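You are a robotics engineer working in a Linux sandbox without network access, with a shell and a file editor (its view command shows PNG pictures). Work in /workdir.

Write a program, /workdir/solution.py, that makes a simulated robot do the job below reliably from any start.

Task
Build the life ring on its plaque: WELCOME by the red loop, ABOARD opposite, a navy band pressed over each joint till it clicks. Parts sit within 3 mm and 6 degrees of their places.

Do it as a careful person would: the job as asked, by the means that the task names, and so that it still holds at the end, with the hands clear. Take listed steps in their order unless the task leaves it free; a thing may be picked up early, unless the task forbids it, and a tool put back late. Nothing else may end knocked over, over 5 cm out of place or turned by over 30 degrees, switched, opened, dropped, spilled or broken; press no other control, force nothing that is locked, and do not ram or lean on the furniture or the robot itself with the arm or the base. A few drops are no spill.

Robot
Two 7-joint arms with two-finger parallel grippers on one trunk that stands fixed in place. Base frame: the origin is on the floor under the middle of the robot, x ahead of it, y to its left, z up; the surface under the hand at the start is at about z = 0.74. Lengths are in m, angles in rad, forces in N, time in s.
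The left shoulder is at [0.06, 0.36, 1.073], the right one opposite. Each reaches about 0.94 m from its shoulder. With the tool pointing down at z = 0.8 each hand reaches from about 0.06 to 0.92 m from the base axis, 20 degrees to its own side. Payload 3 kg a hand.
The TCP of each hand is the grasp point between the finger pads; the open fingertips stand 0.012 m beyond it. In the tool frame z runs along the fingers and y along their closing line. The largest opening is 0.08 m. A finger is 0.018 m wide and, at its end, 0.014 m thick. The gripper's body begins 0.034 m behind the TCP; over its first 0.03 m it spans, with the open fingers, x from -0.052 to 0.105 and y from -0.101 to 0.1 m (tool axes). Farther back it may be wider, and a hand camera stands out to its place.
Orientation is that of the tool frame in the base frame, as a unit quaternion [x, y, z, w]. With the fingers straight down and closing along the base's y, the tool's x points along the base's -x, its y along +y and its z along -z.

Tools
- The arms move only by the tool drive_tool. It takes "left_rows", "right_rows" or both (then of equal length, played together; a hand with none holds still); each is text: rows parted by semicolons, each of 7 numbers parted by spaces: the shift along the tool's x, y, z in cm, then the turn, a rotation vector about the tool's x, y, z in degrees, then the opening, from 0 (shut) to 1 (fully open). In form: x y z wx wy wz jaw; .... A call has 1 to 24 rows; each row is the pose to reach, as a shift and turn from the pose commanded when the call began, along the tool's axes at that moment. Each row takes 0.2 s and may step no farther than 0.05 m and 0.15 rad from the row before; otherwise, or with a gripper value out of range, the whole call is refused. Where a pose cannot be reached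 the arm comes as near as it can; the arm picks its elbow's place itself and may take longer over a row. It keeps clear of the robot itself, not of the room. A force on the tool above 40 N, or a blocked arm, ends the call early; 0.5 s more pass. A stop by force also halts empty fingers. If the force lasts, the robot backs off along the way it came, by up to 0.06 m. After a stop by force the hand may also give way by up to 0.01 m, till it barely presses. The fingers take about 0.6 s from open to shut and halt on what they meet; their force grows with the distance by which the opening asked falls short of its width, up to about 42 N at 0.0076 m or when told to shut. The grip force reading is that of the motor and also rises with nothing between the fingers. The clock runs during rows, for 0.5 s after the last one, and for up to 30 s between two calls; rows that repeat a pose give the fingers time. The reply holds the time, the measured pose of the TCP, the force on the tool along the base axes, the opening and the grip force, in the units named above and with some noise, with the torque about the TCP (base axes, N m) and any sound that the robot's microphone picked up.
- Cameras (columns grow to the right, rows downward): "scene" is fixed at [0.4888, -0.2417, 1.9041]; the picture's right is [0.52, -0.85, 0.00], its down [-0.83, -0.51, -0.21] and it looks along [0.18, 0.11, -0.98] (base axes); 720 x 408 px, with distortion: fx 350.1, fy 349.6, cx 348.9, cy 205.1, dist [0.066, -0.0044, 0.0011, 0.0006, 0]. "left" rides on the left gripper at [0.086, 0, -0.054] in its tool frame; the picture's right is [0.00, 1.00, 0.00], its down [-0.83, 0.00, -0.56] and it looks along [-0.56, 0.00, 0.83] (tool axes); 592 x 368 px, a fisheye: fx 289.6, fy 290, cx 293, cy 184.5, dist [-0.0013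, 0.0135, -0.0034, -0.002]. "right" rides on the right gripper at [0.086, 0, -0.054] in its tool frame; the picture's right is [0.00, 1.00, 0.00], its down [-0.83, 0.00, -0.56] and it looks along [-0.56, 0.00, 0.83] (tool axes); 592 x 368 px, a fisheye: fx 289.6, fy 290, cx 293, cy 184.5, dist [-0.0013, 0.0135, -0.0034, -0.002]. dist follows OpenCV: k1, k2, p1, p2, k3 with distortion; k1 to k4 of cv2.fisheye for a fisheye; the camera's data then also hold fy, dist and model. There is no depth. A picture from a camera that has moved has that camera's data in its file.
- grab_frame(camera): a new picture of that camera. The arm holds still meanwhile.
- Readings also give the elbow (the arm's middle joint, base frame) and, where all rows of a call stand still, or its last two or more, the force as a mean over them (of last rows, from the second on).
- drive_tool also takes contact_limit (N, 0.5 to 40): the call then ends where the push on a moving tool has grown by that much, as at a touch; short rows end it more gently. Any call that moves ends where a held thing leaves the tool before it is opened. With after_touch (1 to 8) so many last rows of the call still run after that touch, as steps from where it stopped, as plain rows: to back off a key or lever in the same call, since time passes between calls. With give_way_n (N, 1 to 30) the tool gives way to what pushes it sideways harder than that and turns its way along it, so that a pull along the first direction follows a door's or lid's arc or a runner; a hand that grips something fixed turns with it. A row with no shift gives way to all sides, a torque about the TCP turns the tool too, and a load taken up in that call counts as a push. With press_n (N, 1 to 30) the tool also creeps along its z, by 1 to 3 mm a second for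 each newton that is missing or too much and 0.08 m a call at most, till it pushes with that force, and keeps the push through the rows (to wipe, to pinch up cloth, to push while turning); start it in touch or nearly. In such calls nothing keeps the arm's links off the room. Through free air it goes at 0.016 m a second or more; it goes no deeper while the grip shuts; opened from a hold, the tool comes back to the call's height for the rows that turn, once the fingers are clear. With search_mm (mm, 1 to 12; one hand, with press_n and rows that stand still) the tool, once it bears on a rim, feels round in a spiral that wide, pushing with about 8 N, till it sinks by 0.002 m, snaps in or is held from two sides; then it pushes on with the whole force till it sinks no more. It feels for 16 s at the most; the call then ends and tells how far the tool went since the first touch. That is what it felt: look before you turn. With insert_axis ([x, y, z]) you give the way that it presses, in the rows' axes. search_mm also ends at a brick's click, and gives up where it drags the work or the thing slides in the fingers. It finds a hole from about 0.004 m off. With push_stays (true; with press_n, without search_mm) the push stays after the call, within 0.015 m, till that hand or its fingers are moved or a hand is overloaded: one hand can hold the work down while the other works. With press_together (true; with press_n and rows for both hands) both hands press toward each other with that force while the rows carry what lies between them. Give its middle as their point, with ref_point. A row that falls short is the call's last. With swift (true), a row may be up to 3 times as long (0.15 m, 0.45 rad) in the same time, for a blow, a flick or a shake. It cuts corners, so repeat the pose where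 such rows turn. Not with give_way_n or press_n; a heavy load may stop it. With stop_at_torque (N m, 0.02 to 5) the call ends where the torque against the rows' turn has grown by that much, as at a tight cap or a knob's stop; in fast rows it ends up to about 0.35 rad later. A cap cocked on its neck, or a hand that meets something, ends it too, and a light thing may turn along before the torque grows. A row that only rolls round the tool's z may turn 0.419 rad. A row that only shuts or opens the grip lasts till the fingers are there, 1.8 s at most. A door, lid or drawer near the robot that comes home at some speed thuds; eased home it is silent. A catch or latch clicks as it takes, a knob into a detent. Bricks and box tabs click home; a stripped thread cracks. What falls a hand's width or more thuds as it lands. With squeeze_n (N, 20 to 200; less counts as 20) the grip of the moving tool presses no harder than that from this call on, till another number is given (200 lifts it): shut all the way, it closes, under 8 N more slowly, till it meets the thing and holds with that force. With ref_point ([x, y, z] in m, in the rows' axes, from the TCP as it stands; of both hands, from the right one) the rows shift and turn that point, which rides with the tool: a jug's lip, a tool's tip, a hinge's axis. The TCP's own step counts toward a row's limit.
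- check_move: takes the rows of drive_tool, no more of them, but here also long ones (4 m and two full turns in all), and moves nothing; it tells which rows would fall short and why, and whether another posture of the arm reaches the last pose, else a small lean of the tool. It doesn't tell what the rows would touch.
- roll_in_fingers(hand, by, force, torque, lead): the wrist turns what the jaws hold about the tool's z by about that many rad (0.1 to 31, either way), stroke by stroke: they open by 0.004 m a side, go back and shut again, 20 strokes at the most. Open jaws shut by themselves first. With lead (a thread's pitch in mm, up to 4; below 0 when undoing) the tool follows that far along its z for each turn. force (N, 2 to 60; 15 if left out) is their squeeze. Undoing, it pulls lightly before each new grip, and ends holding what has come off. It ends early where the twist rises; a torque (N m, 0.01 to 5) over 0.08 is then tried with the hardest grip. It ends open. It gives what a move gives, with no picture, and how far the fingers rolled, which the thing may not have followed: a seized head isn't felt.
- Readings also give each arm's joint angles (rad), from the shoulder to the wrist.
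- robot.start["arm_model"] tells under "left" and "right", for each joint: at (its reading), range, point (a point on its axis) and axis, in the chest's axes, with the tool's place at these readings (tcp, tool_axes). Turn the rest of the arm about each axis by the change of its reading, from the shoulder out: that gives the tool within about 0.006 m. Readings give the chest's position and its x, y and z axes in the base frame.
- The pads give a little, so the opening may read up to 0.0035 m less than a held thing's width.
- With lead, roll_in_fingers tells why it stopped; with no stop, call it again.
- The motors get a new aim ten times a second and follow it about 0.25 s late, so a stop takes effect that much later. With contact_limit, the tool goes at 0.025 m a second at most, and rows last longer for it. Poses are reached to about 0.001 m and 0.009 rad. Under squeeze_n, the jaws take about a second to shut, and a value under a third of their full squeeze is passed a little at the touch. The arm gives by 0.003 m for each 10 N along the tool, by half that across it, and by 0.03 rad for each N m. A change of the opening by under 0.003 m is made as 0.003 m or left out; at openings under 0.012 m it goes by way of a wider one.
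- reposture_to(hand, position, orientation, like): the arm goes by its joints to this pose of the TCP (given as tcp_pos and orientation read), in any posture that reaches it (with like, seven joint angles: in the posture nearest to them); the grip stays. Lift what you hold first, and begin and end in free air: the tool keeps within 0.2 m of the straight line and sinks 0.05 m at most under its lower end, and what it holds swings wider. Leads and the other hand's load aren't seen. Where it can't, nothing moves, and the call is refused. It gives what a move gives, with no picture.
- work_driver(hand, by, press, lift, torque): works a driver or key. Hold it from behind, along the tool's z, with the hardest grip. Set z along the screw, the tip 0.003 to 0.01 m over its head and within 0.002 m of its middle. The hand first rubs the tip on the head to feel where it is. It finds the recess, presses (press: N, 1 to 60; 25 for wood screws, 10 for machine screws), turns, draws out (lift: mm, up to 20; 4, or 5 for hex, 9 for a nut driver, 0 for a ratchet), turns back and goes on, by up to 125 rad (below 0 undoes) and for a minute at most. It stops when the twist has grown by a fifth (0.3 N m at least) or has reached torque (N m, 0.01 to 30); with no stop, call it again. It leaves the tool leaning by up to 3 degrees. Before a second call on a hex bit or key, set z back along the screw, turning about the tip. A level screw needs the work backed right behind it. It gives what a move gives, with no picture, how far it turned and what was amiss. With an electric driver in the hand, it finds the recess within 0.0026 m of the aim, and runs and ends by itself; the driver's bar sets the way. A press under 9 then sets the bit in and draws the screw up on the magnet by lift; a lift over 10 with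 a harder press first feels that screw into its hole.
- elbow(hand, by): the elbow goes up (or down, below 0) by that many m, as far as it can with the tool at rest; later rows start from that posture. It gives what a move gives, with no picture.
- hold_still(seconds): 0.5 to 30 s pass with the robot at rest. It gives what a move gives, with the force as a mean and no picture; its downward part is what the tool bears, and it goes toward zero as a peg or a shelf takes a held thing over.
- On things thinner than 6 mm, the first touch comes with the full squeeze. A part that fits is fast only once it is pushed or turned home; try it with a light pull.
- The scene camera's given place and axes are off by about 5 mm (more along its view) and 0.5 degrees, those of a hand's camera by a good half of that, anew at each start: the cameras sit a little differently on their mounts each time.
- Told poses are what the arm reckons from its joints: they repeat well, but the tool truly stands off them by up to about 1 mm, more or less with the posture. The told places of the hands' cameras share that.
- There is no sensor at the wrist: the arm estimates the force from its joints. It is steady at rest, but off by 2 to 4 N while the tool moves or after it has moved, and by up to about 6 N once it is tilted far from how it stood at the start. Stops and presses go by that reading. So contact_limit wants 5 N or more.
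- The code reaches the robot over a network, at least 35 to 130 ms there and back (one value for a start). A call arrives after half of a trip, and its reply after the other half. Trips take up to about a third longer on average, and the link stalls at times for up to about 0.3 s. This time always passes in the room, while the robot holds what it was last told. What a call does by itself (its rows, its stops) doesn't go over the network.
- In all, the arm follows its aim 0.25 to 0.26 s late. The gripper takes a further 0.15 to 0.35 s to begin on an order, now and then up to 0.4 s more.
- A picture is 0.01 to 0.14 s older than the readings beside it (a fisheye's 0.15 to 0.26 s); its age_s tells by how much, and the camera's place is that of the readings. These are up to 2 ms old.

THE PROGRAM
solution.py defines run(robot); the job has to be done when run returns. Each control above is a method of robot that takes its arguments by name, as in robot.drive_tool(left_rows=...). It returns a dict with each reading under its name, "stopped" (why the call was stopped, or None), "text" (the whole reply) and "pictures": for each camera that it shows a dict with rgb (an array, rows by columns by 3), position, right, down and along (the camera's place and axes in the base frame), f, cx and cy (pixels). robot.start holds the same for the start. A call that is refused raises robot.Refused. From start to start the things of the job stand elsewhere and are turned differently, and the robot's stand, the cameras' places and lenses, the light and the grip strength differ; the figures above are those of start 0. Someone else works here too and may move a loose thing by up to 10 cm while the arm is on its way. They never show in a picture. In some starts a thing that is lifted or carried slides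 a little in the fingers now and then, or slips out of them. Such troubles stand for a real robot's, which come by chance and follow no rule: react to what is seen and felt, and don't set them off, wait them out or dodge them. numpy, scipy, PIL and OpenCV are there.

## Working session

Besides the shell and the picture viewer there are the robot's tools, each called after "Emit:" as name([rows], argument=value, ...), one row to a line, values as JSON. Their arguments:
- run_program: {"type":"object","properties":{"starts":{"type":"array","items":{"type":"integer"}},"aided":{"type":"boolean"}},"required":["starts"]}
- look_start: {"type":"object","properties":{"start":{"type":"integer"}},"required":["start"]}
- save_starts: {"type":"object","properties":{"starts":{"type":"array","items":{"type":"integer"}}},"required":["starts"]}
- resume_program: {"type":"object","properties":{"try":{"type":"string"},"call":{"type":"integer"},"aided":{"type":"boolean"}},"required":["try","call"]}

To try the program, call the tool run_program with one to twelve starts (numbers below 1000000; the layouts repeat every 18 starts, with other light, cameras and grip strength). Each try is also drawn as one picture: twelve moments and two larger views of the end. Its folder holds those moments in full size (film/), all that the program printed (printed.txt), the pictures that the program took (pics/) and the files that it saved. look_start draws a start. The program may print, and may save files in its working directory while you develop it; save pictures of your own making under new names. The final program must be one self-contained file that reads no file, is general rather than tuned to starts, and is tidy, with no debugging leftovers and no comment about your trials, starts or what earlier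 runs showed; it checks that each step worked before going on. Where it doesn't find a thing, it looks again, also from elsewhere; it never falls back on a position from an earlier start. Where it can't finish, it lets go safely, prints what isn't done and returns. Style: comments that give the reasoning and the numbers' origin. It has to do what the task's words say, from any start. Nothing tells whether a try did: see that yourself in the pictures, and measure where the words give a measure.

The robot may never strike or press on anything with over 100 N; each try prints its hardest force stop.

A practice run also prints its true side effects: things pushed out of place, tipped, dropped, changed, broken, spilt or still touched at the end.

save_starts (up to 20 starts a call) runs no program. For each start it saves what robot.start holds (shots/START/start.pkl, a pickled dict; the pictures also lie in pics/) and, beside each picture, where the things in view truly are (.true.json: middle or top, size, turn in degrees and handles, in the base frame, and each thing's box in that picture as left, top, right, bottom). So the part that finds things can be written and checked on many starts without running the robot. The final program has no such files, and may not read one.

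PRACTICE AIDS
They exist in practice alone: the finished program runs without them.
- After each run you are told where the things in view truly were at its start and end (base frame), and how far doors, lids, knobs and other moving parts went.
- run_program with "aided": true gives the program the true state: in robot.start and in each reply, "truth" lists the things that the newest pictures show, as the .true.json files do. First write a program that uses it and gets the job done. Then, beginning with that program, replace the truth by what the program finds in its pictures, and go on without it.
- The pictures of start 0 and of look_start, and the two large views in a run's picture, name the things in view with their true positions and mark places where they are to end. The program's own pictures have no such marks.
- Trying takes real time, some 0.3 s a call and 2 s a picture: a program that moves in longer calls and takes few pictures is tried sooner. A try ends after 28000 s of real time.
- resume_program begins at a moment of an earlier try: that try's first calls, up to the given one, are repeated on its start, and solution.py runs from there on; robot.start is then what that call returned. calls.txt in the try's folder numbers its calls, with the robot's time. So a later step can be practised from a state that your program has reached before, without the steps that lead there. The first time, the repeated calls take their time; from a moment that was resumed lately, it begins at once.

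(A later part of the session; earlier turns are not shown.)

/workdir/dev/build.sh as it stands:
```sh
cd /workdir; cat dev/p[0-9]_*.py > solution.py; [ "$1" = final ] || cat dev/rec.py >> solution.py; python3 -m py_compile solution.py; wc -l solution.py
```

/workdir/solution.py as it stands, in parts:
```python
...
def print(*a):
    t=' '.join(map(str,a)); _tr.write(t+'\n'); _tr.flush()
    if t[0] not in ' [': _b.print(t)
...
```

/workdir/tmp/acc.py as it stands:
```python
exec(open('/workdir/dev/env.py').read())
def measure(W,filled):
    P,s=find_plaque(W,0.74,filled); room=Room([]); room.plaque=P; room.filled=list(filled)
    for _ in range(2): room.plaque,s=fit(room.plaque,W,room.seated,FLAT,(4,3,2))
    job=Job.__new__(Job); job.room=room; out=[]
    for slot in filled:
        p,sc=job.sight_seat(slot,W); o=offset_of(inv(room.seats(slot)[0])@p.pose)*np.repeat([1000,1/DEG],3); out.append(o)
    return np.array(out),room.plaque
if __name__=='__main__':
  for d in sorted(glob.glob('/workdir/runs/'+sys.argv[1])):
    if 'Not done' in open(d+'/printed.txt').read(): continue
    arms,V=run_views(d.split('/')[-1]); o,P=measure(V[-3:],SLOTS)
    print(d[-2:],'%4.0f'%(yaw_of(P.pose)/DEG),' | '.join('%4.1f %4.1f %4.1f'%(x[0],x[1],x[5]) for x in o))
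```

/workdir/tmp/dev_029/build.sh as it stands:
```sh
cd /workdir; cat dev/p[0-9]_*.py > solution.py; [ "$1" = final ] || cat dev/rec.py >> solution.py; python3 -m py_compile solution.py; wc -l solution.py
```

Emit:
run_program(starts=[78,79,80,81,82,83,84,85,86,87,88,89])

```text
start 78: the program ran to its end; ended at 583 s after 361 calls; force stops 0; side effects: none; picture: runs/032_start78/film.png
truly, at the start (base frame, m): round plaque middle [0.718, 0.03, 0.753], turned -77.0 degrees; welcome ring quarter middle [0.836, 0.519, 0.763], turned 45.0 degrees; aboard ring quarter middle [0.655, 0.471, 0.763], turned -49.0 degrees; plain ring quarter middle [0.839, -0.407, 0.761], turned 129.0 degrees; plain ring quarter middle [0.629, -0.44, 0.763], turned -94.0 degrees; navy band middle [0.749, 0.261, 0.765], turned -161.0 degrees; navy band middle [0.629, 0.276, 0.761], turned 146.0 degrees; navy band middle [0.706, -0.177, 0.761], turned -173.0 degrees; navy band middle [0.632, -0.183, 0.761], turned -177.0 degrees; life ring parts board middle [0.697, -0.329, 0.744], turned -83.0 degrees; life ring parts board middle [0.73, 0.369, 0.744], turned -89.0 degrees
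truly, at the end (base frame, m): round plaque middle [0.714, 0.025, 0.753], turned -77.0 degrees; welcome ring quarter middle [0.773, 0.038, 0.768], turned -77.0 degrees; aboard ring quarter middle [0.621, 0.005, 0.768], turned 103.0 degrees; plain ring quarter middle [0.679, 0.098, 0.768], turned 13.0 degrees; plain ring quarter middle [0.713, -0.055, 0.768], turned -169.0 degrees; navy band middle [0.623, 0.069, 0.77], turned 102.0 degrees; navy band middle [0.743, 0.095, 0.77], turned 12.0 degrees; navy band middle [0.77, -0.026, 0.77], turned -77.0 degrees; navy band middle [0.649, -0.051, 0.77], turned 12.0 degrees; life ring parts board middle [0.697, -0.329, 0.744], turned -83.0 degrees; life ring parts board middle [0.73, 0.369, 0.744], turned -89.0 degrees
truly, parts that move: left small pail handle turns from 0 (shut) to 266 (open) degrees: -0 at the start, -0 to -0 on the way, -0 at the end
Looking again: something slipped from the left hand.
The life ring is built: all parts were seen in their places, and the bands clicked.

start 79: the program ran to its end; ended at 510 s after 315 calls; force stops 0; side effects: none; picture: runs/032_start79/film.png
truly, at the start (base frame, m): round plaque middle [0.699, 0.006, 0.753], turned -97.0 degrees; welcome ring quarter middle [0.792, 0.416, 0.763], turned -87.0 degrees; aboard ring quarter middle [0.655, 0.456, 0.763], turned 35.0 degrees; plain ring quarter middle [0.854, -0.447, 0.763], turned 81.0 degrees; plain ring quarter middle [0.673, -0.406, 0.763], turned 93.0 degrees; navy band middle [0.794, 0.261, 0.765], turned -132.0 degrees; navy band middle [0.642, 0.247, 0.765], turned -60.0 degrees; navy band middle [0.849, -0.304, 0.765], turned 108.0 degrees; navy band middle [0.715, -0.232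, 0.765], turned -142.0 degrees; life ring parts board middle [0.754, -0.332, 0.744], turned -97.0 degrees; life ring parts board middle [0.729, 0.353, 0.744], turned -87.0 degrees
truly, at the end (base frame, m): round plaque middle [0.606, 0.052, 0.753], turned -104.0 degrees; welcome ring quarter middle [0.664, 0.037, 0.768], turned -104.0 degrees; aboard ring quarter middle [0.512, 0.075, 0.768], turned 76.0 degrees; plain ring quarter middle [0.607, 0.132, 0.768], turned -14.0 degrees; plain ring quarter middle [0.569, -0.02, 0.768], turned 167.0 degrees; navy band middle [0.543, 0.131, 0.77], turned 75.0 degrees; navy band middle [0.662, 0.101, 0.77], turned 166.0 degrees; navy band middle [0.513, 0.01, 0.77], turned 167.0 degrees; navy band middle [0.633, -0.019, 0.77], turned -105.0 degrees; life ring parts board middle [0.729, 0.353, 0.744], turned -87.0 degrees; life ring parts board middle [0.754, -0.332, 0.744], turned -97.0 degrees
Looking again: the plaque is not where it was seen.
The life ring is built: all parts were seen in their places, and the bands clicked.

start 80: the program ran to its end; ended at 443 s after 294 calls; force stops 0; side effects: none; picture: runs/032_start80/film.png
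truly, at the start (base frame, m): round plaque middle [0.598, 0.056, 0.753], turned -88.0 degrees; welcome ring quarter middle [0.674, 0.53, 0.763], turned 100.0 degrees; aboard ring quarter middle [0.528, 0.512, 0.763], turned 94.0 degrees; plain ring quarter middle [0.655, -0.418, 0.763], turned 96.0 degrees; plain ring quarter middle [0.535, -0.409, 0.763], turned -69.0 degrees; navy band middle [0.7, 0.376, 0.765], turned -62.0 degrees; navy band middle [0.543, 0.273, 0.765], turned -47.0 degrees; navy band middle [0.737, -0.148, 0.761], turned -48.0 degrees; navy band middle [0.517, -0.172, 0.765], turned -138.0 degrees; life ring parts board middle [0.613, -0.283, 0.744], turned -88.0 degrees; life ring parts board middle [0.607, 0.421, 0.744], turned -76.0 degrees; leaflet middle [0.901, 0.127, 0.873], turned -92.0 degrees
truly, at the end (base frame, m): round plaque middle [0.598, 0.056, 0.753], turned -88.0 degrees; welcome ring quarter middle [0.659, 0.058, 0.768], turned -88.0 degrees; aboard ring quarter middle [0.501, 0.052, 0.768], turned 91.0 degrees; plain ring quarter middle [0.578, 0.134, 0.768], turned 2.0 degrees; plain ring quarter middle [0.582, -0.024, 0.768], turned -178.0 degrees; navy band middle [0.64, 0.119, 0.77], turned -179.0 degrees; navy band middle [0.516, 0.115, 0.77], turned 91.0 degrees; navy band middle [0.644, -0.005, 0.77], turned 92.0 degrees; navy band middle [0.519, -0.009, 0.77], turned 1.0 degrees; life ring parts board middle [0.613, -0.283, 0.744], turned -88.0 degrees; life ring parts board middle [0.607, 0.421, 0.744], turned -76.0 degrees
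Looking again: the band is not where it was seen.
The life ring is built: all parts were seen in their places, and the bands clicked.

start 81: the program ran to its end; ended at 740 s after 457 calls; force stops 0; side effects: none; picture: runs/032_start81/film.png
truly, at the start (base frame, m): round plaque middle [0.738, 0.007, 0.753], turned 92.0 degrees; welcome ring quarter middle [0.844, 0.44, 0.763], turned -69.0 degrees; aboard ring quarter middle [0.68, 0.441, 0.763], turned 68.0 degrees; plain ring quarter middle [0.81, -0.434, 0.763], turned 140.0 degrees; plain ring quarter middle [0.68, -0.449, 0.763], turned 92.0 degrees; navy band middle [0.895, 0.32, 0.765], turned 99.0 degrees; navy band middle [0.762, 0.325, 0.765], turned -137.0 degrees; navy band middle [0.847, -0.271, 0.761], turned 142.0 degrees; navy band middle [0.662, -0.247, 0.765], turned -124.0 degrees; life ring parts board middle [0.729, -0.315, 0.744], turned -91.0 degrees; life ring parts board middle [0.769, 0.367, 0.744], turned -68.0 degrees
truly, at the end (base frame, m): round plaque middle [0.732, 0.008, 0.753], turned 92.0 degrees; welcome ring quarter middle [0.671, 0.006, 0.768], turned 92.0 degrees; aboard ring quarter middle [0.827, 0.013, 0.768], turned -88.0 degrees; plain ring quarter middle [0.746, 0.088, 0.768], turned 2.0 degrees; plain ring quarter middle [0.752, -0.069, 0.768], turned -178.0 degrees; navy band middle [0.685, 0.069, 0.77], turned -88.0 degrees; navy band middle [0.808, 0.074, 0.77], turned -177.0 degrees; navy band middle [0.69, -0.054, 0.77], turned -178.0 degrees; navy band middle [0.813, -0.05, 0.77], turned -87.0 degrees; life ring parts board middle [0.729, -0.315, 0.744], turned -91.0 degrees
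truly, parts that move: left small pail handle turns from 0 (shut) to 266 (open) degrees: -0 at the start, -0 to -0 on the way, -0 at the end
Looking again: something slipped from the right hand.
Looking again: something slipped from the right hand.
The life ring is built: all parts were seen in their places, and the bands clicked.

start 82: the program ran to its end; ended at 636 s after 412 calls; force stops 0; side effects: none; picture: runs/032_start82/film.png
truly, at the start (base frame, m): round plaque middle [0.668, -0.031, 0.753], turned 94.0 degrees; welcome ring quarter middle [0.799, 0.359, 0.762], turned 30.0 degrees; aboard ring quarter middle [0.557, 0.395, 0.763], turned 3.0 degrees; plain ring quarter middle [0.775, -0.452, 0.763], turned -151.0 degrees; plain ring quarter middle [0.596, -0.396, 0.763], turned -155.0 degrees; navy band middle [0.758, 0.168, 0.761], turned -79.0 degrees; navy band middle [0.594, 0.296, 0.765], turned 86.0 degrees; navy band middle [0.808, -0.315, 0.761], turned -22.0 degrees; navy band middle [0.673, -0.236, 0.765], turned 86.0 degrees; life ring parts board middle [0.691, -0.36, 0.744], turned -93.0 degrees; life ring parts board middle [0.665, 0.326, 0.744], turned -97.0 degrees
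truly, at the end (base frame, m): round plaque middle [0.662, -0.033, 0.753], turned 93.0 degrees; welcome ring quarter middle [0.601, -0.036, 0.768], turned 93.0 degrees; aboard ring quarter middle [0.758, -0.027, 0.768], turned -87.0 degrees; plain ring quarter middle [0.675, 0.047, 0.768], turned 3.0 degrees; plain ring quarter middle [0.684, -0.111, 0.768], turned -177.0 degrees; navy band middle [0.615, 0.027, 0.77], turned 93.0 degrees; navy band middle [0.738, 0.034, 0.77], turned 4.0 degrees; navy band middle [0.622, -0.097, 0.77], turned -177.0 degrees; navy band middle [0.745, -0.09, 0.77], turned 92.0 degrees; life ring parts board middle [0.665, 0.326, 0.744], turned -97.0 degrees; life ring parts board middle [0.691, -0.36, 0.744], turned -93.0 degrees
Looking again: something slipped from the right hand.
Looking again: the band is not where it was seen.
The life ring is built: all parts were seen in their places, and the bands clicked.

start 83: the program ran to its end; ended at 527 s after 332 calls; force stops 0; side effects: none; picture: runs/032_start83/film.png
truly, at the start (base frame, m): round plaque middle [0.608, 0.043, 0.753], turned 98.0 degrees; welcome ring quarter middle [0.826, 0.5, 0.762], turned -161.0 degrees; aboard ring quarter middle [0.611, 0.339, 0.763], turned -3.0 degrees; plain ring quarter middle [0.818, -0.339, 0.763], turned -86.0 degrees; plain ring quarter middle [0.676, -0.35, 0.763], turned 16.0 degrees; navy band middle [0.787, 0.332, 0.765], turned -50.0 degrees; navy band middle [0.664, 0.25, 0.765], turned 63.0 degrees; navy band middle [0.766, -0.187, 0.765], turned -3.0 degrees; navy band middle [0.626, -0.218, 0.761], turned 9.0 degrees; life ring parts board middle [0.749, -0.283, 0.744], turned -86.0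 degrees; life ring parts board middle [0.696, 0.385, 0.744], turned -91.0 degrees
truly, at the end (base frame, m): round plaque middle [0.605, 0.038, 0.753], turned 99.0 degrees; welcome ring quarter middle [0.544, 0.028, 0.768], turned 99.0 degrees; aboard ring quarter middle [0.699, 0.053, 0.768], turned -81.0 degrees; plain ring quarter middle [0.609, 0.118, 0.768], turned 9.0 degrees; plain ring quarter middle [0.635, -0.038, 0.768], turned -171.0 degrees; navy band middle [0.551, 0.092, 0.77], turned 99.0 degrees; navy band middle [0.673, 0.112, 0.77], turned 9.0 degrees; navy band middle [0.693, -0.011, 0.77], turned 100.0 degrees; navy band middle [0.571, -0.031, 0.77], turned -171.0 degrees; life ring parts board middle [0.696, 0.385, 0.744], turned -91.0 degrees; shredded paper tuft middle [0.428, -0.716, 0.983], turned -60.0 degrees; life ring parts board middle [0.749, -0.283, 0.744], turned -86.0 degrees; left small pail handle middle [0.447, -0.758, 0.929], turned to -0.0 degrees (shut 0.0, open 266.0)
truly, parts that move: left small pail handle turns from 0 (shut) to 266 (open) degrees: -0 at the start, -0 to -0 on the way, -0 at the end
Looking again: something slipped from the left hand.
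The life ring is built: all parts were seen in their places, and the bands clicked.

start 84: the program ran to its end; ended at 525 s after 342 calls; force stops 0; side effects: none; picture: runs/032_start84/film.png
truly, at the start (base frame, m): round plaque middle [0.691, 0.043, 0.753], turned -87.0 degrees; welcome ring quarter middle [0.826, 0.495, 0.763], turned 173.0 degrees; aboard ring quarter middle [0.709, 0.428, 0.763], turned 171.0 degrees; plain ring quarter middle [0.789, -0.405, 0.763], turned 46.0 degrees; plain ring quarter middle [0.629, -0.332, 0.763], turned 62.0 degrees; navy band middle [0.765, 0.251, 0.761], turned 63.0 degrees; navy band middle [0.635, 0.325, 0.765], turned 17.0 degrees; navy band middle [0.822, -0.147, 0.765], turned -167.0 degrees; navy band middle [0.603, -0.162, 0.761], turned -34.0 degrees; life ring parts board middle [0.7, 0.414, 0.744], turned -104.0 degrees; life ring parts board middle [0.715, -0.275, 0.744], turned -90.0 degrees
truly, at the end (base frame, m): round plaque middle [0.687, 0.042, 0.753], turned -86.0 degrees; welcome ring quarter middle [0.747, 0.045, 0.768], turned -86.0 degrees; aboard ring quarter middle [0.591, 0.035, 0.768], turned 94.0 degrees; plain ring quarter middle [0.663, 0.119, 0.768], turned 4.0 degrees; plain ring quarter middle [0.675, -0.037, 0.768], turned -176.0 degrees; navy band middle [0.604, 0.098, 0.77], turned 94.0 degrees; navy band middle [0.726, 0.106, 0.77], turned 4.0 degrees; navy band middle [0.734, -0.017, 0.77], turned 94.0 degrees; navy band middle [0.612, -0.025, 0.77], turned -176.0 degrees; life ring parts board middle [0.7, 0.414, 0.744], turned -104.0 degrees; life ring parts board middle [0.715, -0.275, 0.744], turned -90.0 degrees; left small pail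 handle middle [0.447, -0.758, 0.929], turned to -0.0 degrees (shut 0.0, open 266.0); shredded paper tuft middle [0.349, -0.761, 0.983], turned -60.0 degrees
truly, parts that move: left small pail handle turns from 0 (shut) to 266 (open) degrees: -0 at the start, -0 to -0 on the way, -0 at the end
The life ring is built: all parts were seen in their places, and the bands clicked.

start 85: the program ran to its end; ended at 610 s after 391 calls; force stops 0; side effects: none; picture: runs/032_start85/film.png
truly, at the start (base frame, m): round plaque middle [0.743, 0.056, 0.753], turned -95.0 degrees; welcome ring quarter middle [0.88, 0.55, 0.763], turned -68.0 degrees; aboard ring quarter middle [0.715, 0.477, 0.763], turned -32.0 degrees; plain ring quarter middle [0.881, -0.348, 0.763], turned -124.0 degrees; plain ring quarter middle [0.686, -0.435, 0.763], turned 72.0 degrees; navy band middle [0.818, 0.264, 0.765], turned -22.0 degrees; navy band middle [0.653, 0.362, 0.761], turned -28.0 degrees; navy band middle [0.805, -0.22, 0.765], turned -12.0 degrees; navy band middle [0.692, -0.151, 0.765], turned -1.0 degrees; life ring parts board middle [0.784, -0.29, 0.744], turned -91.0 degrees
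truly, at the end (base frame, m): round plaque middle [0.74, 0.052, 0.753], turned -94.0 degrees; welcome ring quarter middle [0.799, 0.046, 0.768], turned -94.0 degrees; aboard ring quarter middle [0.643, 0.06, 0.768], turned 87.0 degrees; plain ring quarter middle [0.726, 0.132, 0.768], turned -5.0 degrees; plain ring quarter middle [0.715, -0.026, 0.768], turned 175.0 degrees; navy band middle [0.664, 0.12, 0.77], turned -93.0 degrees; navy band middle [0.786, 0.109, 0.77], turned -5.0 degrees; navy band middle [0.655, -0.004, 0.77], turned 175.0 degrees; navy band middle [0.778, -0.014, 0.77], turned 86.0 degrees; shredded paper tuft middle [0.478, -0.716, 0.983], turned -60.0 degrees; shredded paper tuft middle [0.399, -0.761, 0.983], turned -60.0 degrees; left small pail handle middle [0.497, -0.758, 0.929], turned to -0.0 degrees (shut 0.0, open 266.0)
truly, parts that move: left small pail handle turns from 0 (shut) to 266 (open) degrees: -0 at the start, -0 to -0 on the way, -0 at the end
The life ring is built: all parts were seen in their places, and the bands clicked.

start 86: the program ran to its end; ended at 800 s after 488 calls; force stops 0; side effects: none; picture: runs/032_start86/film.png
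truly, at the start (base frame, m): round plaque middle [0.666, -0.049, 0.753], turned -90.0 degrees; welcome ring quarter middle [0.754, 0.441, 0.763], turned 86.0 degrees; aboard ring quarter middle [0.61, 0.46, 0.763], turned -15.0 degrees; plain ring quarter middle [0.764, -0.463, 0.763], turned -107.0 degrees; plain ring quarter middle [0.607, -0.401, 0.763], turned -37.0 degrees; navy band middle [0.763, 0.24, 0.765], turned -86.0 degrees; navy band middle [0.558, 0.156, 0.761], turned 137.0 degrees; navy band middle [0.793, -0.308, 0.765], turned 143.0 degrees; navy band middle [0.637, -0.232, 0.765], turned 106.0 degrees; life ring parts board middle [0.682, -0.387, 0.744], turned -98.0 degrees; life ring parts board middle [0.672, 0.31, 0.744], turned -90.0 degrees
truly, at the end (base frame, m): round plaque middle [0.662, -0.046, 0.753], turned -91.0 degrees; welcome ring quarter middle [0.722, -0.047, 0.768], turned -91.0 degrees; aboard ring quarter middle [0.566, -0.045, 0.768], turned 89.0 degrees; plain ring quarter middle [0.645, 0.033, 0.768], turned 0.0 degrees; plain ring quarter middle [0.641, -0.124, 0.768], turned 179.0 degrees; navy band middle [0.706, 0.016, 0.77], turned -1.0 degrees; navy band middle [0.584, 0.016, 0.77], turned 88.0 degrees; navy band middle [0.58, -0.106, 0.77], turned -1.0 degrees; navy band middle [0.703, -0.108, 0.77], turned 88.0 degrees; life ring parts board middle [0.672, 0.31, 0.744], turned -90.0 degrees; life ring parts board middle [0.682, -0.387, 0.744], turned -98.0 degrees
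Looking again: something slipped from the left hand.
Looking again: something slipped from the left hand.
Looking again: the ABOARD quarter is not where it was seen.
Looking again: something slipped from the left hand.
The life ring is built: all parts were seen in their places, and the bands clicked.

start 87: the program ran to its end; ended at 522 s after 337 calls; force stops 0; side effects: none; picture: runs/032_start87/film.png
truly, at the start (base frame, m): round plaque middle [0.733, 0.052, 0.753], turned -96.0 degrees; welcome ring quarter middle [0.822, 0.504, 0.763], turned -1.0 degrees; aboard ring quarter middle [0.652, 0.5, 0.763], turned 115.0 degrees; plain ring quarter middle [0.904, -0.327, 0.763], turned -174.0 degrees; plain ring quarter middle [0.75, -0.325, 0.763], turned -93.0 degrees; navy band middle [0.83, 0.305, 0.765], turned -38.0 degrees; navy band middle [0.695, 0.277, 0.765], turned 99.0 degrees; navy band middle [0.841, -0.171, 0.765], turned -114.0 degrees; navy band middle [0.711, -0.171, 0.765], turned -55.0 degrees; life ring parts board middle [0.726, 0.409, 0.744], turned -70.0 degrees; life ring parts board middle [0.803, -0.268, 0.744], turned -93.0 degrees
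truly, at the end (base frame, m): round plaque middle [0.729, 0.051, 0.753], turned -90.0 degrees; welcome ring quarter middle [0.788, 0.052, 0.768], turned -90.0 degrees; aboard ring quarter middle [0.633, 0.051, 0.768], turned 90.0 degrees; plain ring quarter middle [0.709, 0.13, 0.768], turned 1.0 degrees; plain ring quarter middle [0.71, -0.027, 0.768], turned 180.0 degrees; navy band middle [0.649, 0.113, 0.77], turned -90.0 degrees; navy band middle [0.771, 0.114, 0.77], turned 1.0 degrees; navy band middle [0.649, -0.01, 0.77], turned 180.0 degrees; navy band middle [0.772, -0.01, 0.77], turned 90.0 degrees; shredded paper tuft middle [0.478, -0.716, 0.983], turned -60.0 degrees; life ring parts board middle [0.726, 0.409, 0.744], turned -70.0 degrees; shredded paper tuft middle [0.399, -0.761, 0.983], turned -60.0 degrees; left small pail handle middle [0.497, -0.758, 0.929], turned to -0.0 degrees (shut 0.0, open 266.0)
truly, parts that move: left small pail handle turns from 0 (shut) to 266 (open) degrees: -0 at the start, -0 to -0 on the way, -0 at the end
The life ring is built: all parts were seen in their places, and the bands clicked.

start 88: the program ran to its end; ended at 513 s after 332 calls; force stops 0; side effects: none; picture: runs/032_start88/film.png
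truly, at the start (base frame, m): round plaque middle [0.663, -0.033, 0.753], turned 85.0 degrees; welcome ring quarter middle [0.814, 0.41, 0.763], turned -165.0 degrees; aboard ring quarter middle [0.634, 0.424, 0.763], turned 177.0 degrees; plain ring quarter middle [0.674, -0.348, 0.763], turned -179.0 degrees; plain ring quarter middle [0.604, -0.466, 0.763], turned 3.0 degrees; navy band middle [0.833, 0.256, 0.765], turned 97.0 degrees; navy band middle [0.695, 0.234, 0.765], turned -48.0 degrees; navy band middle [0.841, -0.294, 0.765], turned -99.0 degrees; navy band middle [0.62, -0.258, 0.765], turned -155.0 degrees; life ring parts board middle [0.726, -0.361, 0.744], turned -90.0 degrees; life ring parts board middle [0.718, 0.336, 0.744], turned -82.0 degrees
truly, at the end (base frame, m): round plaque middle [0.655, -0.027, 0.753], turned 82.0 degrees; welcome ring quarter middle [0.595, -0.018, 0.768], turned 82.0 degrees; aboard ring quarter middle [0.75, -0.041, 0.768], turned -98.0 degrees; plain ring quarter middle [0.684, 0.048, 0.768], turned -8.0 degrees; plain ring quarter middle [0.661, -0.107, 0.768], turned 171.0 degrees; navy band middle [0.621, 0.041, 0.77], turned -98.0 degrees; navy band middle [0.743, 0.022, 0.77], turned -8.0 degrees; navy band middle [0.603, -0.081, 0.77], turned -8.0 degrees; navy band middle [0.725, -0.099, 0.77], turned -100.0 degrees; life ring parts board middle [0.718, 0.336, 0.744], turned -82.0 degrees; life ring parts board middle [0.726, -0.361, 0.744], turned -90.0 degrees
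truly, parts that move: left small pail handle turns from 0 (shut) to 266 (open) degrees: -0 at the start, -0 to -0 on the way, -0 at the end
The life ring is built: all parts were seen in their places, and the bands clicked.

start 89: the program ran to its end; ended at 619 s after 388 calls; force stops 0; side effects: none; picture: runs/032_start89/film.png
truly, at the start (base frame, m): round plaque middle [0.746, -0.06, 0.753], turned -88.0 degrees; welcome ring quarter middle [0.865, 0.424, 0.762], turned -136.0 degrees; aboard ring quarter middle [0.683, 0.393, 0.763], turned 56.0 degrees; plain ring quarter middle [0.864, -0.494, 0.763], turned -156.0 degrees; plain ring quarter middle [0.686, -0.503, 0.763], turned -96.0 degrees; navy band middle [0.829, 0.178, 0.761], turned -84.0 degrees; navy band middle [0.638, 0.184, 0.753], turned -80.0 degrees; navy band middle [0.892, -0.266, 0.765], turned -52.0 degrees; navy band middle [0.704, -0.268, 0.761], turned -56.0 degrees; life ring parts board middle [0.795, -0.374, 0.744], turned -96.0 degrees; life ring parts board middle [0.752, 0.325, 0.744], turned -80.0 degrees
truly, at the end (base frame, m): round plaque middle [0.742, -0.058, 0.753], turned -91.0 degrees; welcome ring quarter middle [0.802, -0.059, 0.768], turned -92.0 degrees; aboard ring quarter middle [0.646, -0.056, 0.768], turned 88.0 degrees; plain ring quarter middle [0.725, 0.021, 0.768], turned -1.0 degrees; plain ring quarter middle [0.721, -0.136, 0.768], turned 178.0 degrees; navy band middle [0.787, 0.003, 0.77], turned 179.0 degrees; navy band middle [0.665, 0.005, 0.77], turned -93.0 degrees; navy band middle [0.66, -0.117, 0.77], turned -2.0 degrees; navy band middle [0.783, -0.12, 0.77], turned -93.0 degrees; life ring parts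 board middle [0.752, 0.325, 0.744], turned -80.0 degrees
The life ring is built: all parts were seen in their places, and the bands clicked.
```

```bash
cd /workdir && cp solution.py tmp/solution_032.py; grep -v "^    seat" runs/032_start79/trace.txt | grep -v "^    refit [WAb]\|refit plain" | cut -c1-150 | head -40; python3 tmp/acc.py '032_*'; python3 tmp/v1.py 032; grep -c snap runs/032_*/trace.txt | tr '\n' ' '
```

```text
[37 54s] calibrate -> left n4 mount [1.9, -3.2, -1.3, 2.8, 1.7, -4.8] plaque [680.9, 8.7, 755.3] [-0.0, 0.1, -7.2]
[50 74s] calibrate -> right n4 mount [0.6, 2.0, 2.7, -2.0, 1.3, -8.8] plaque [681.0, 9.2, 755.3] [0.0, 0.1, -7.1]
[50 74s] survey -> pl[844.3, -444.0, 750.7] [0.3, 0.6, 170.5]; pl[663.7, -406.6, 750.8] [1.6, 0.3, -177.0]; WE[800.1, 416.9, 749.0] [1.2, 0.0, 3.0]; A
[50 74s] slide_plaque [621.0, 9.2, 755.3] [0.0, 0.1, -7.1]
[50 74s] take_hold left plaque cost 0.0 
    refit plaque 0.92 d=[-0.0, -0.4, 0.5, 0.0, -0.0, -0.0] 
    refit plaque 0.02 d=[0.5, -0.3, -1.0, 0.0, -0.0, 2.9] 
Looking again: the plaque is not where it was seen.
[83 140s] survey -> pl[845.2, -444.0, 749.2] [-0.4, 0.9, 170.1]; pl[663.7, -406.4, 749.6] [0.8, 0.5, -177.1]; AB[647.8, 464.3, 748.5] [0.1, -0.3, 125.
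[83 140s] slide_plaque [585.6, 55.0, 754.4] [-0.0, 0.0, -14.3]
[83 140s] take_hold left plaque cost 0.0 
    refit plaque 0.92 d=[0.8, 0.2, 1.1, -0.0, -0.0, -0.1] 
    refit plaque 0.91 d=[-0.1, 0.4, 0.6, 0.0, -0.1, 0.1] 
    refit plaque 0.91 d=[0.5, 0.1, -0.4, -0.0, -0.0, 0.6] 
[95 180s] take_hold left WELCOME quarter cost 0.0
[105 195s] fit_part left WELCOME quarter  0
    refit plaque 0.93 d=[-0.2, -0.3, -0.1, -0.0, -0.0, 0.1] 
    refit plaque 0.95 d=[0.3, -0.2, 0.1, 0.0, 0.0, -0.0] 
    refit plaque 0.95 d=[-0.3, 0.2, -0.0, 0.0, 0.0, -0.1] 
[118 214s] take_hold left ABOARD quarter cost 0.0
[128 228s] fit_part left ABOARD quarter  180
    refit plaque 0.95 d=[0.1, 0.5, -0.1, -0.0, 0.0, 0.1] 
    refit plaque 0.94 d=[0.1, 0.2, 0.2, -0.0, -0.0, -0.1] 
  [136 239s drive_tool] stopped in row 3 (left hand): TOUCH 
    refit plaque 0.98 d=[-0.0, -0.4, -0.5, -0.0, 0.0, 0.0] 
[141 246s] take_hold right plain quarter cost 0.0
[152 264s] fit_part right plain quarter  270
    refit plaque 0.97 d=[-0.5, 0.5, 0.1, -0.0, -0.0, 0.2] 
    refit plaque 0.96 d=[0.3, -0.1, 0.6, 0.0, -0.0, -0.1] 
    refit plaque 0.96 d=[-0.2, 0.5, -0.4, 0.0, -0.0, 0.1] 
[165 280s] take_hold right plain quarter cost 0.0
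[175 294s] fit_part right plain quarter  90
    refit plaque 0.97 d=[0.5, -0.5, 0.1, 0.0, 0.0, -0.0] 
    refit plaque 0.97 d=[-0.2, 0.4, 0.1, 0.0, 0.1, -0.0] 
    refit plaque 0.99 d=[-0.1, -0.4, 0.1, 0.0, 0.0, -0.0] 
    refit plaque 1.00 d=[0.1, -0.1, -0.8, 0.0, -0.0, 0.1] 
[198 327s] take_hold left band cost 0.0
[209 345s] fit_part left band  45
    refit plaque 0.93 d=[0.2, -0.5, 0.9, 0.0, 0.0, -0.0] 
    refit plaque 0.97 d=[0.5, 0.3, 0.1, 0.1, 0.0, 0.3] 
78   13 -0.6 -0.3  0.1 | -0.5 -0.6  0.3 |  0.1 -0.0  0.0 |  0.1  0.7 -0.3 | -0.8  0.7 -0.1 | -0.2 -1.0 -0.5 | -1.3 -1.1 -0.7 | -0.7 -0.9 -0.0
79  -14  0.0  0.2 -0.1 |  0.5  0.5 -0.3 |  0.3  0.2 -0.1 |  0.2 -0.8  0.4 | -0.9 -0.3 -0.1 | -0.6 -0.1 -0.8 |  0.5  0.2  0.4 | -1.0 -0.7 -0.8
80    2  0.3 -0.4  0.2 |  0.8  0.5 -0.2 |  0.6 -0.3  0.1 |  0.9 -0.2  0.1 | -0.1 -0.4 -0.2 | -0.6  0.4 -0.7 |  0.2  0.2 -0.6 |  0.1  0.3  0.1
81 -178  0.7 -0.1  0.0 | -0.6 -0.1  0.1 | -0.4  0.2 -0.1 |  0.6  0.4 -0.2 | -0.8 -1.0  0.1 | -1.3 -0.3  0.5 | -0.7  0.9  0.2 |  0.0  0.2 -0.3
82 -177  0.8 -0.0  0.0 | -0.6  0.1 -0.1 |  0.7 -0.2  0.1 |  0.2  0.6 -0.3 |  0.7 -0.4 -0.2 | -0.8 -0.9 -0.7 | -0.9  0.3  0.5 |  0.0  0.1  0.0
83 -171  0.7 -0.2  0.1 | -0.5 -0.2  0.1 |  0.8  0.0 -0.0 |  0.6  0.4 -0.2 | -0.0 -0.5 -0.6 | -0.5 -0.9  0.7 | -0.6  0.6 -0.2 |  0.3  0.0  0.0
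84    4 -0.5 -0.2  0.1 | -0.4  0.3 -0.2 | -0.6  0.1 -0.0 | -0.3  0.5 -0.3 | -1.1  0.0  0.4 | -1.1 -0.6 -0.1 | -1.3 -0.1  0.3 | -0.6 -1.2 -0.3
85   -4 -0.4 -0.4  0.2 |  0.1 -1.0  0.5 |  0.4  1.0 -0.5 |  0.5  0.5 -0.2 | -2.0  0.1 -0.7 |  0.9 -0.4  0.5 | -0.8  0.1 -1.0 | -0.3 -1.1 -0.3
86   -1 -0.1  0.2 -0.1 | -0.2  0.9 -0.4 |  0.1 -0.6  0.3 |  0.4 -0.2  0.1 | -0.1 -0.2  0.1 | -1.8 -0.2 -0.6 |  0.0 -0.5 -0.5 | -1.0 -0.9 -0.9
87    0 -0.5  0.1 -0.1 | -0.6 -0.3  0.2 |  0.1 -0.0  0.0 | -0.2  0.3 -0.1 | -0.7  0.8  0.4 | -0.3 -1.0 -0.7 | -1.3 -1.2 -0.6 | -1.3 -0.4 -0.4
88  172  0.8 -0.1  0.0 | -0.5  0.1 -0.1 |  0.5  0.1 -0.1 |  0.2  0.2 -0.1 |  0.1 -0.6 -0.0 | -1.0 -0.4 -1.0 | -1.0  0.4  0.3 |  0.2  0.2  0.3
89   -2 -0.6  0.3 -0.2 | -0.3  0.6 -0.3 | -0.2 -0.1  0.0 | -0.1 -0.1  0.1 | -0.5  0.5  0.7 | -1.6  0.1 -0.9 | -0.3 -1.0 -0.6 | -1.6 -0.3 -1.3
162
runs/032_start78/trace.txt:4 runs/032_start79/trace.txt:4 runs/032_start80/trace.txt:4 runs/032_start81/trace.txt:4 runs/032_start82/trace.txt:4 runs/032_start83/trace.txt:4 runs/032_start84/trace.txt:4 runs/032_start85/trace.txt:4 runs/032_start86/trace.txt:4 runs/032_start87/trace.txt:4 runs/032_start88/trace.txt:4 runs/032_start89/trace.txt:4 
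```

```bash
cd /workdir && sh dev/build.sh final && cp solution.py tmp/solution_033.py; awk 'length>100' solution.py; grep -n -i "open(\|pickle\|truth\|trial\|earlier\|debug\|imwrite\|start [0-9]" solution.py; python3 - <<'E'
import ast,re,collections
s=open('/workdir/solution.py').read(); t=ast.parse(s)
names=[n.name for n in ast.walk(t) if isinstance(n,(ast.FunctionDef,ast.ClassDef))]+[x.id for n in t.body if isinstance(n,ast.Assign) for g in n.targets for x in ast.walk(g) if isinstance(x,ast.Name)]
c=collections.Counter(re.findall(r'\w+',s)); print('unused:',[n for n in names if c[n]<2])
E
```

```text
1926 solution.py
1251:                # The shut fingertips fit in a circle of 17 mm radius; they start 4 mm off.
unused: []
```

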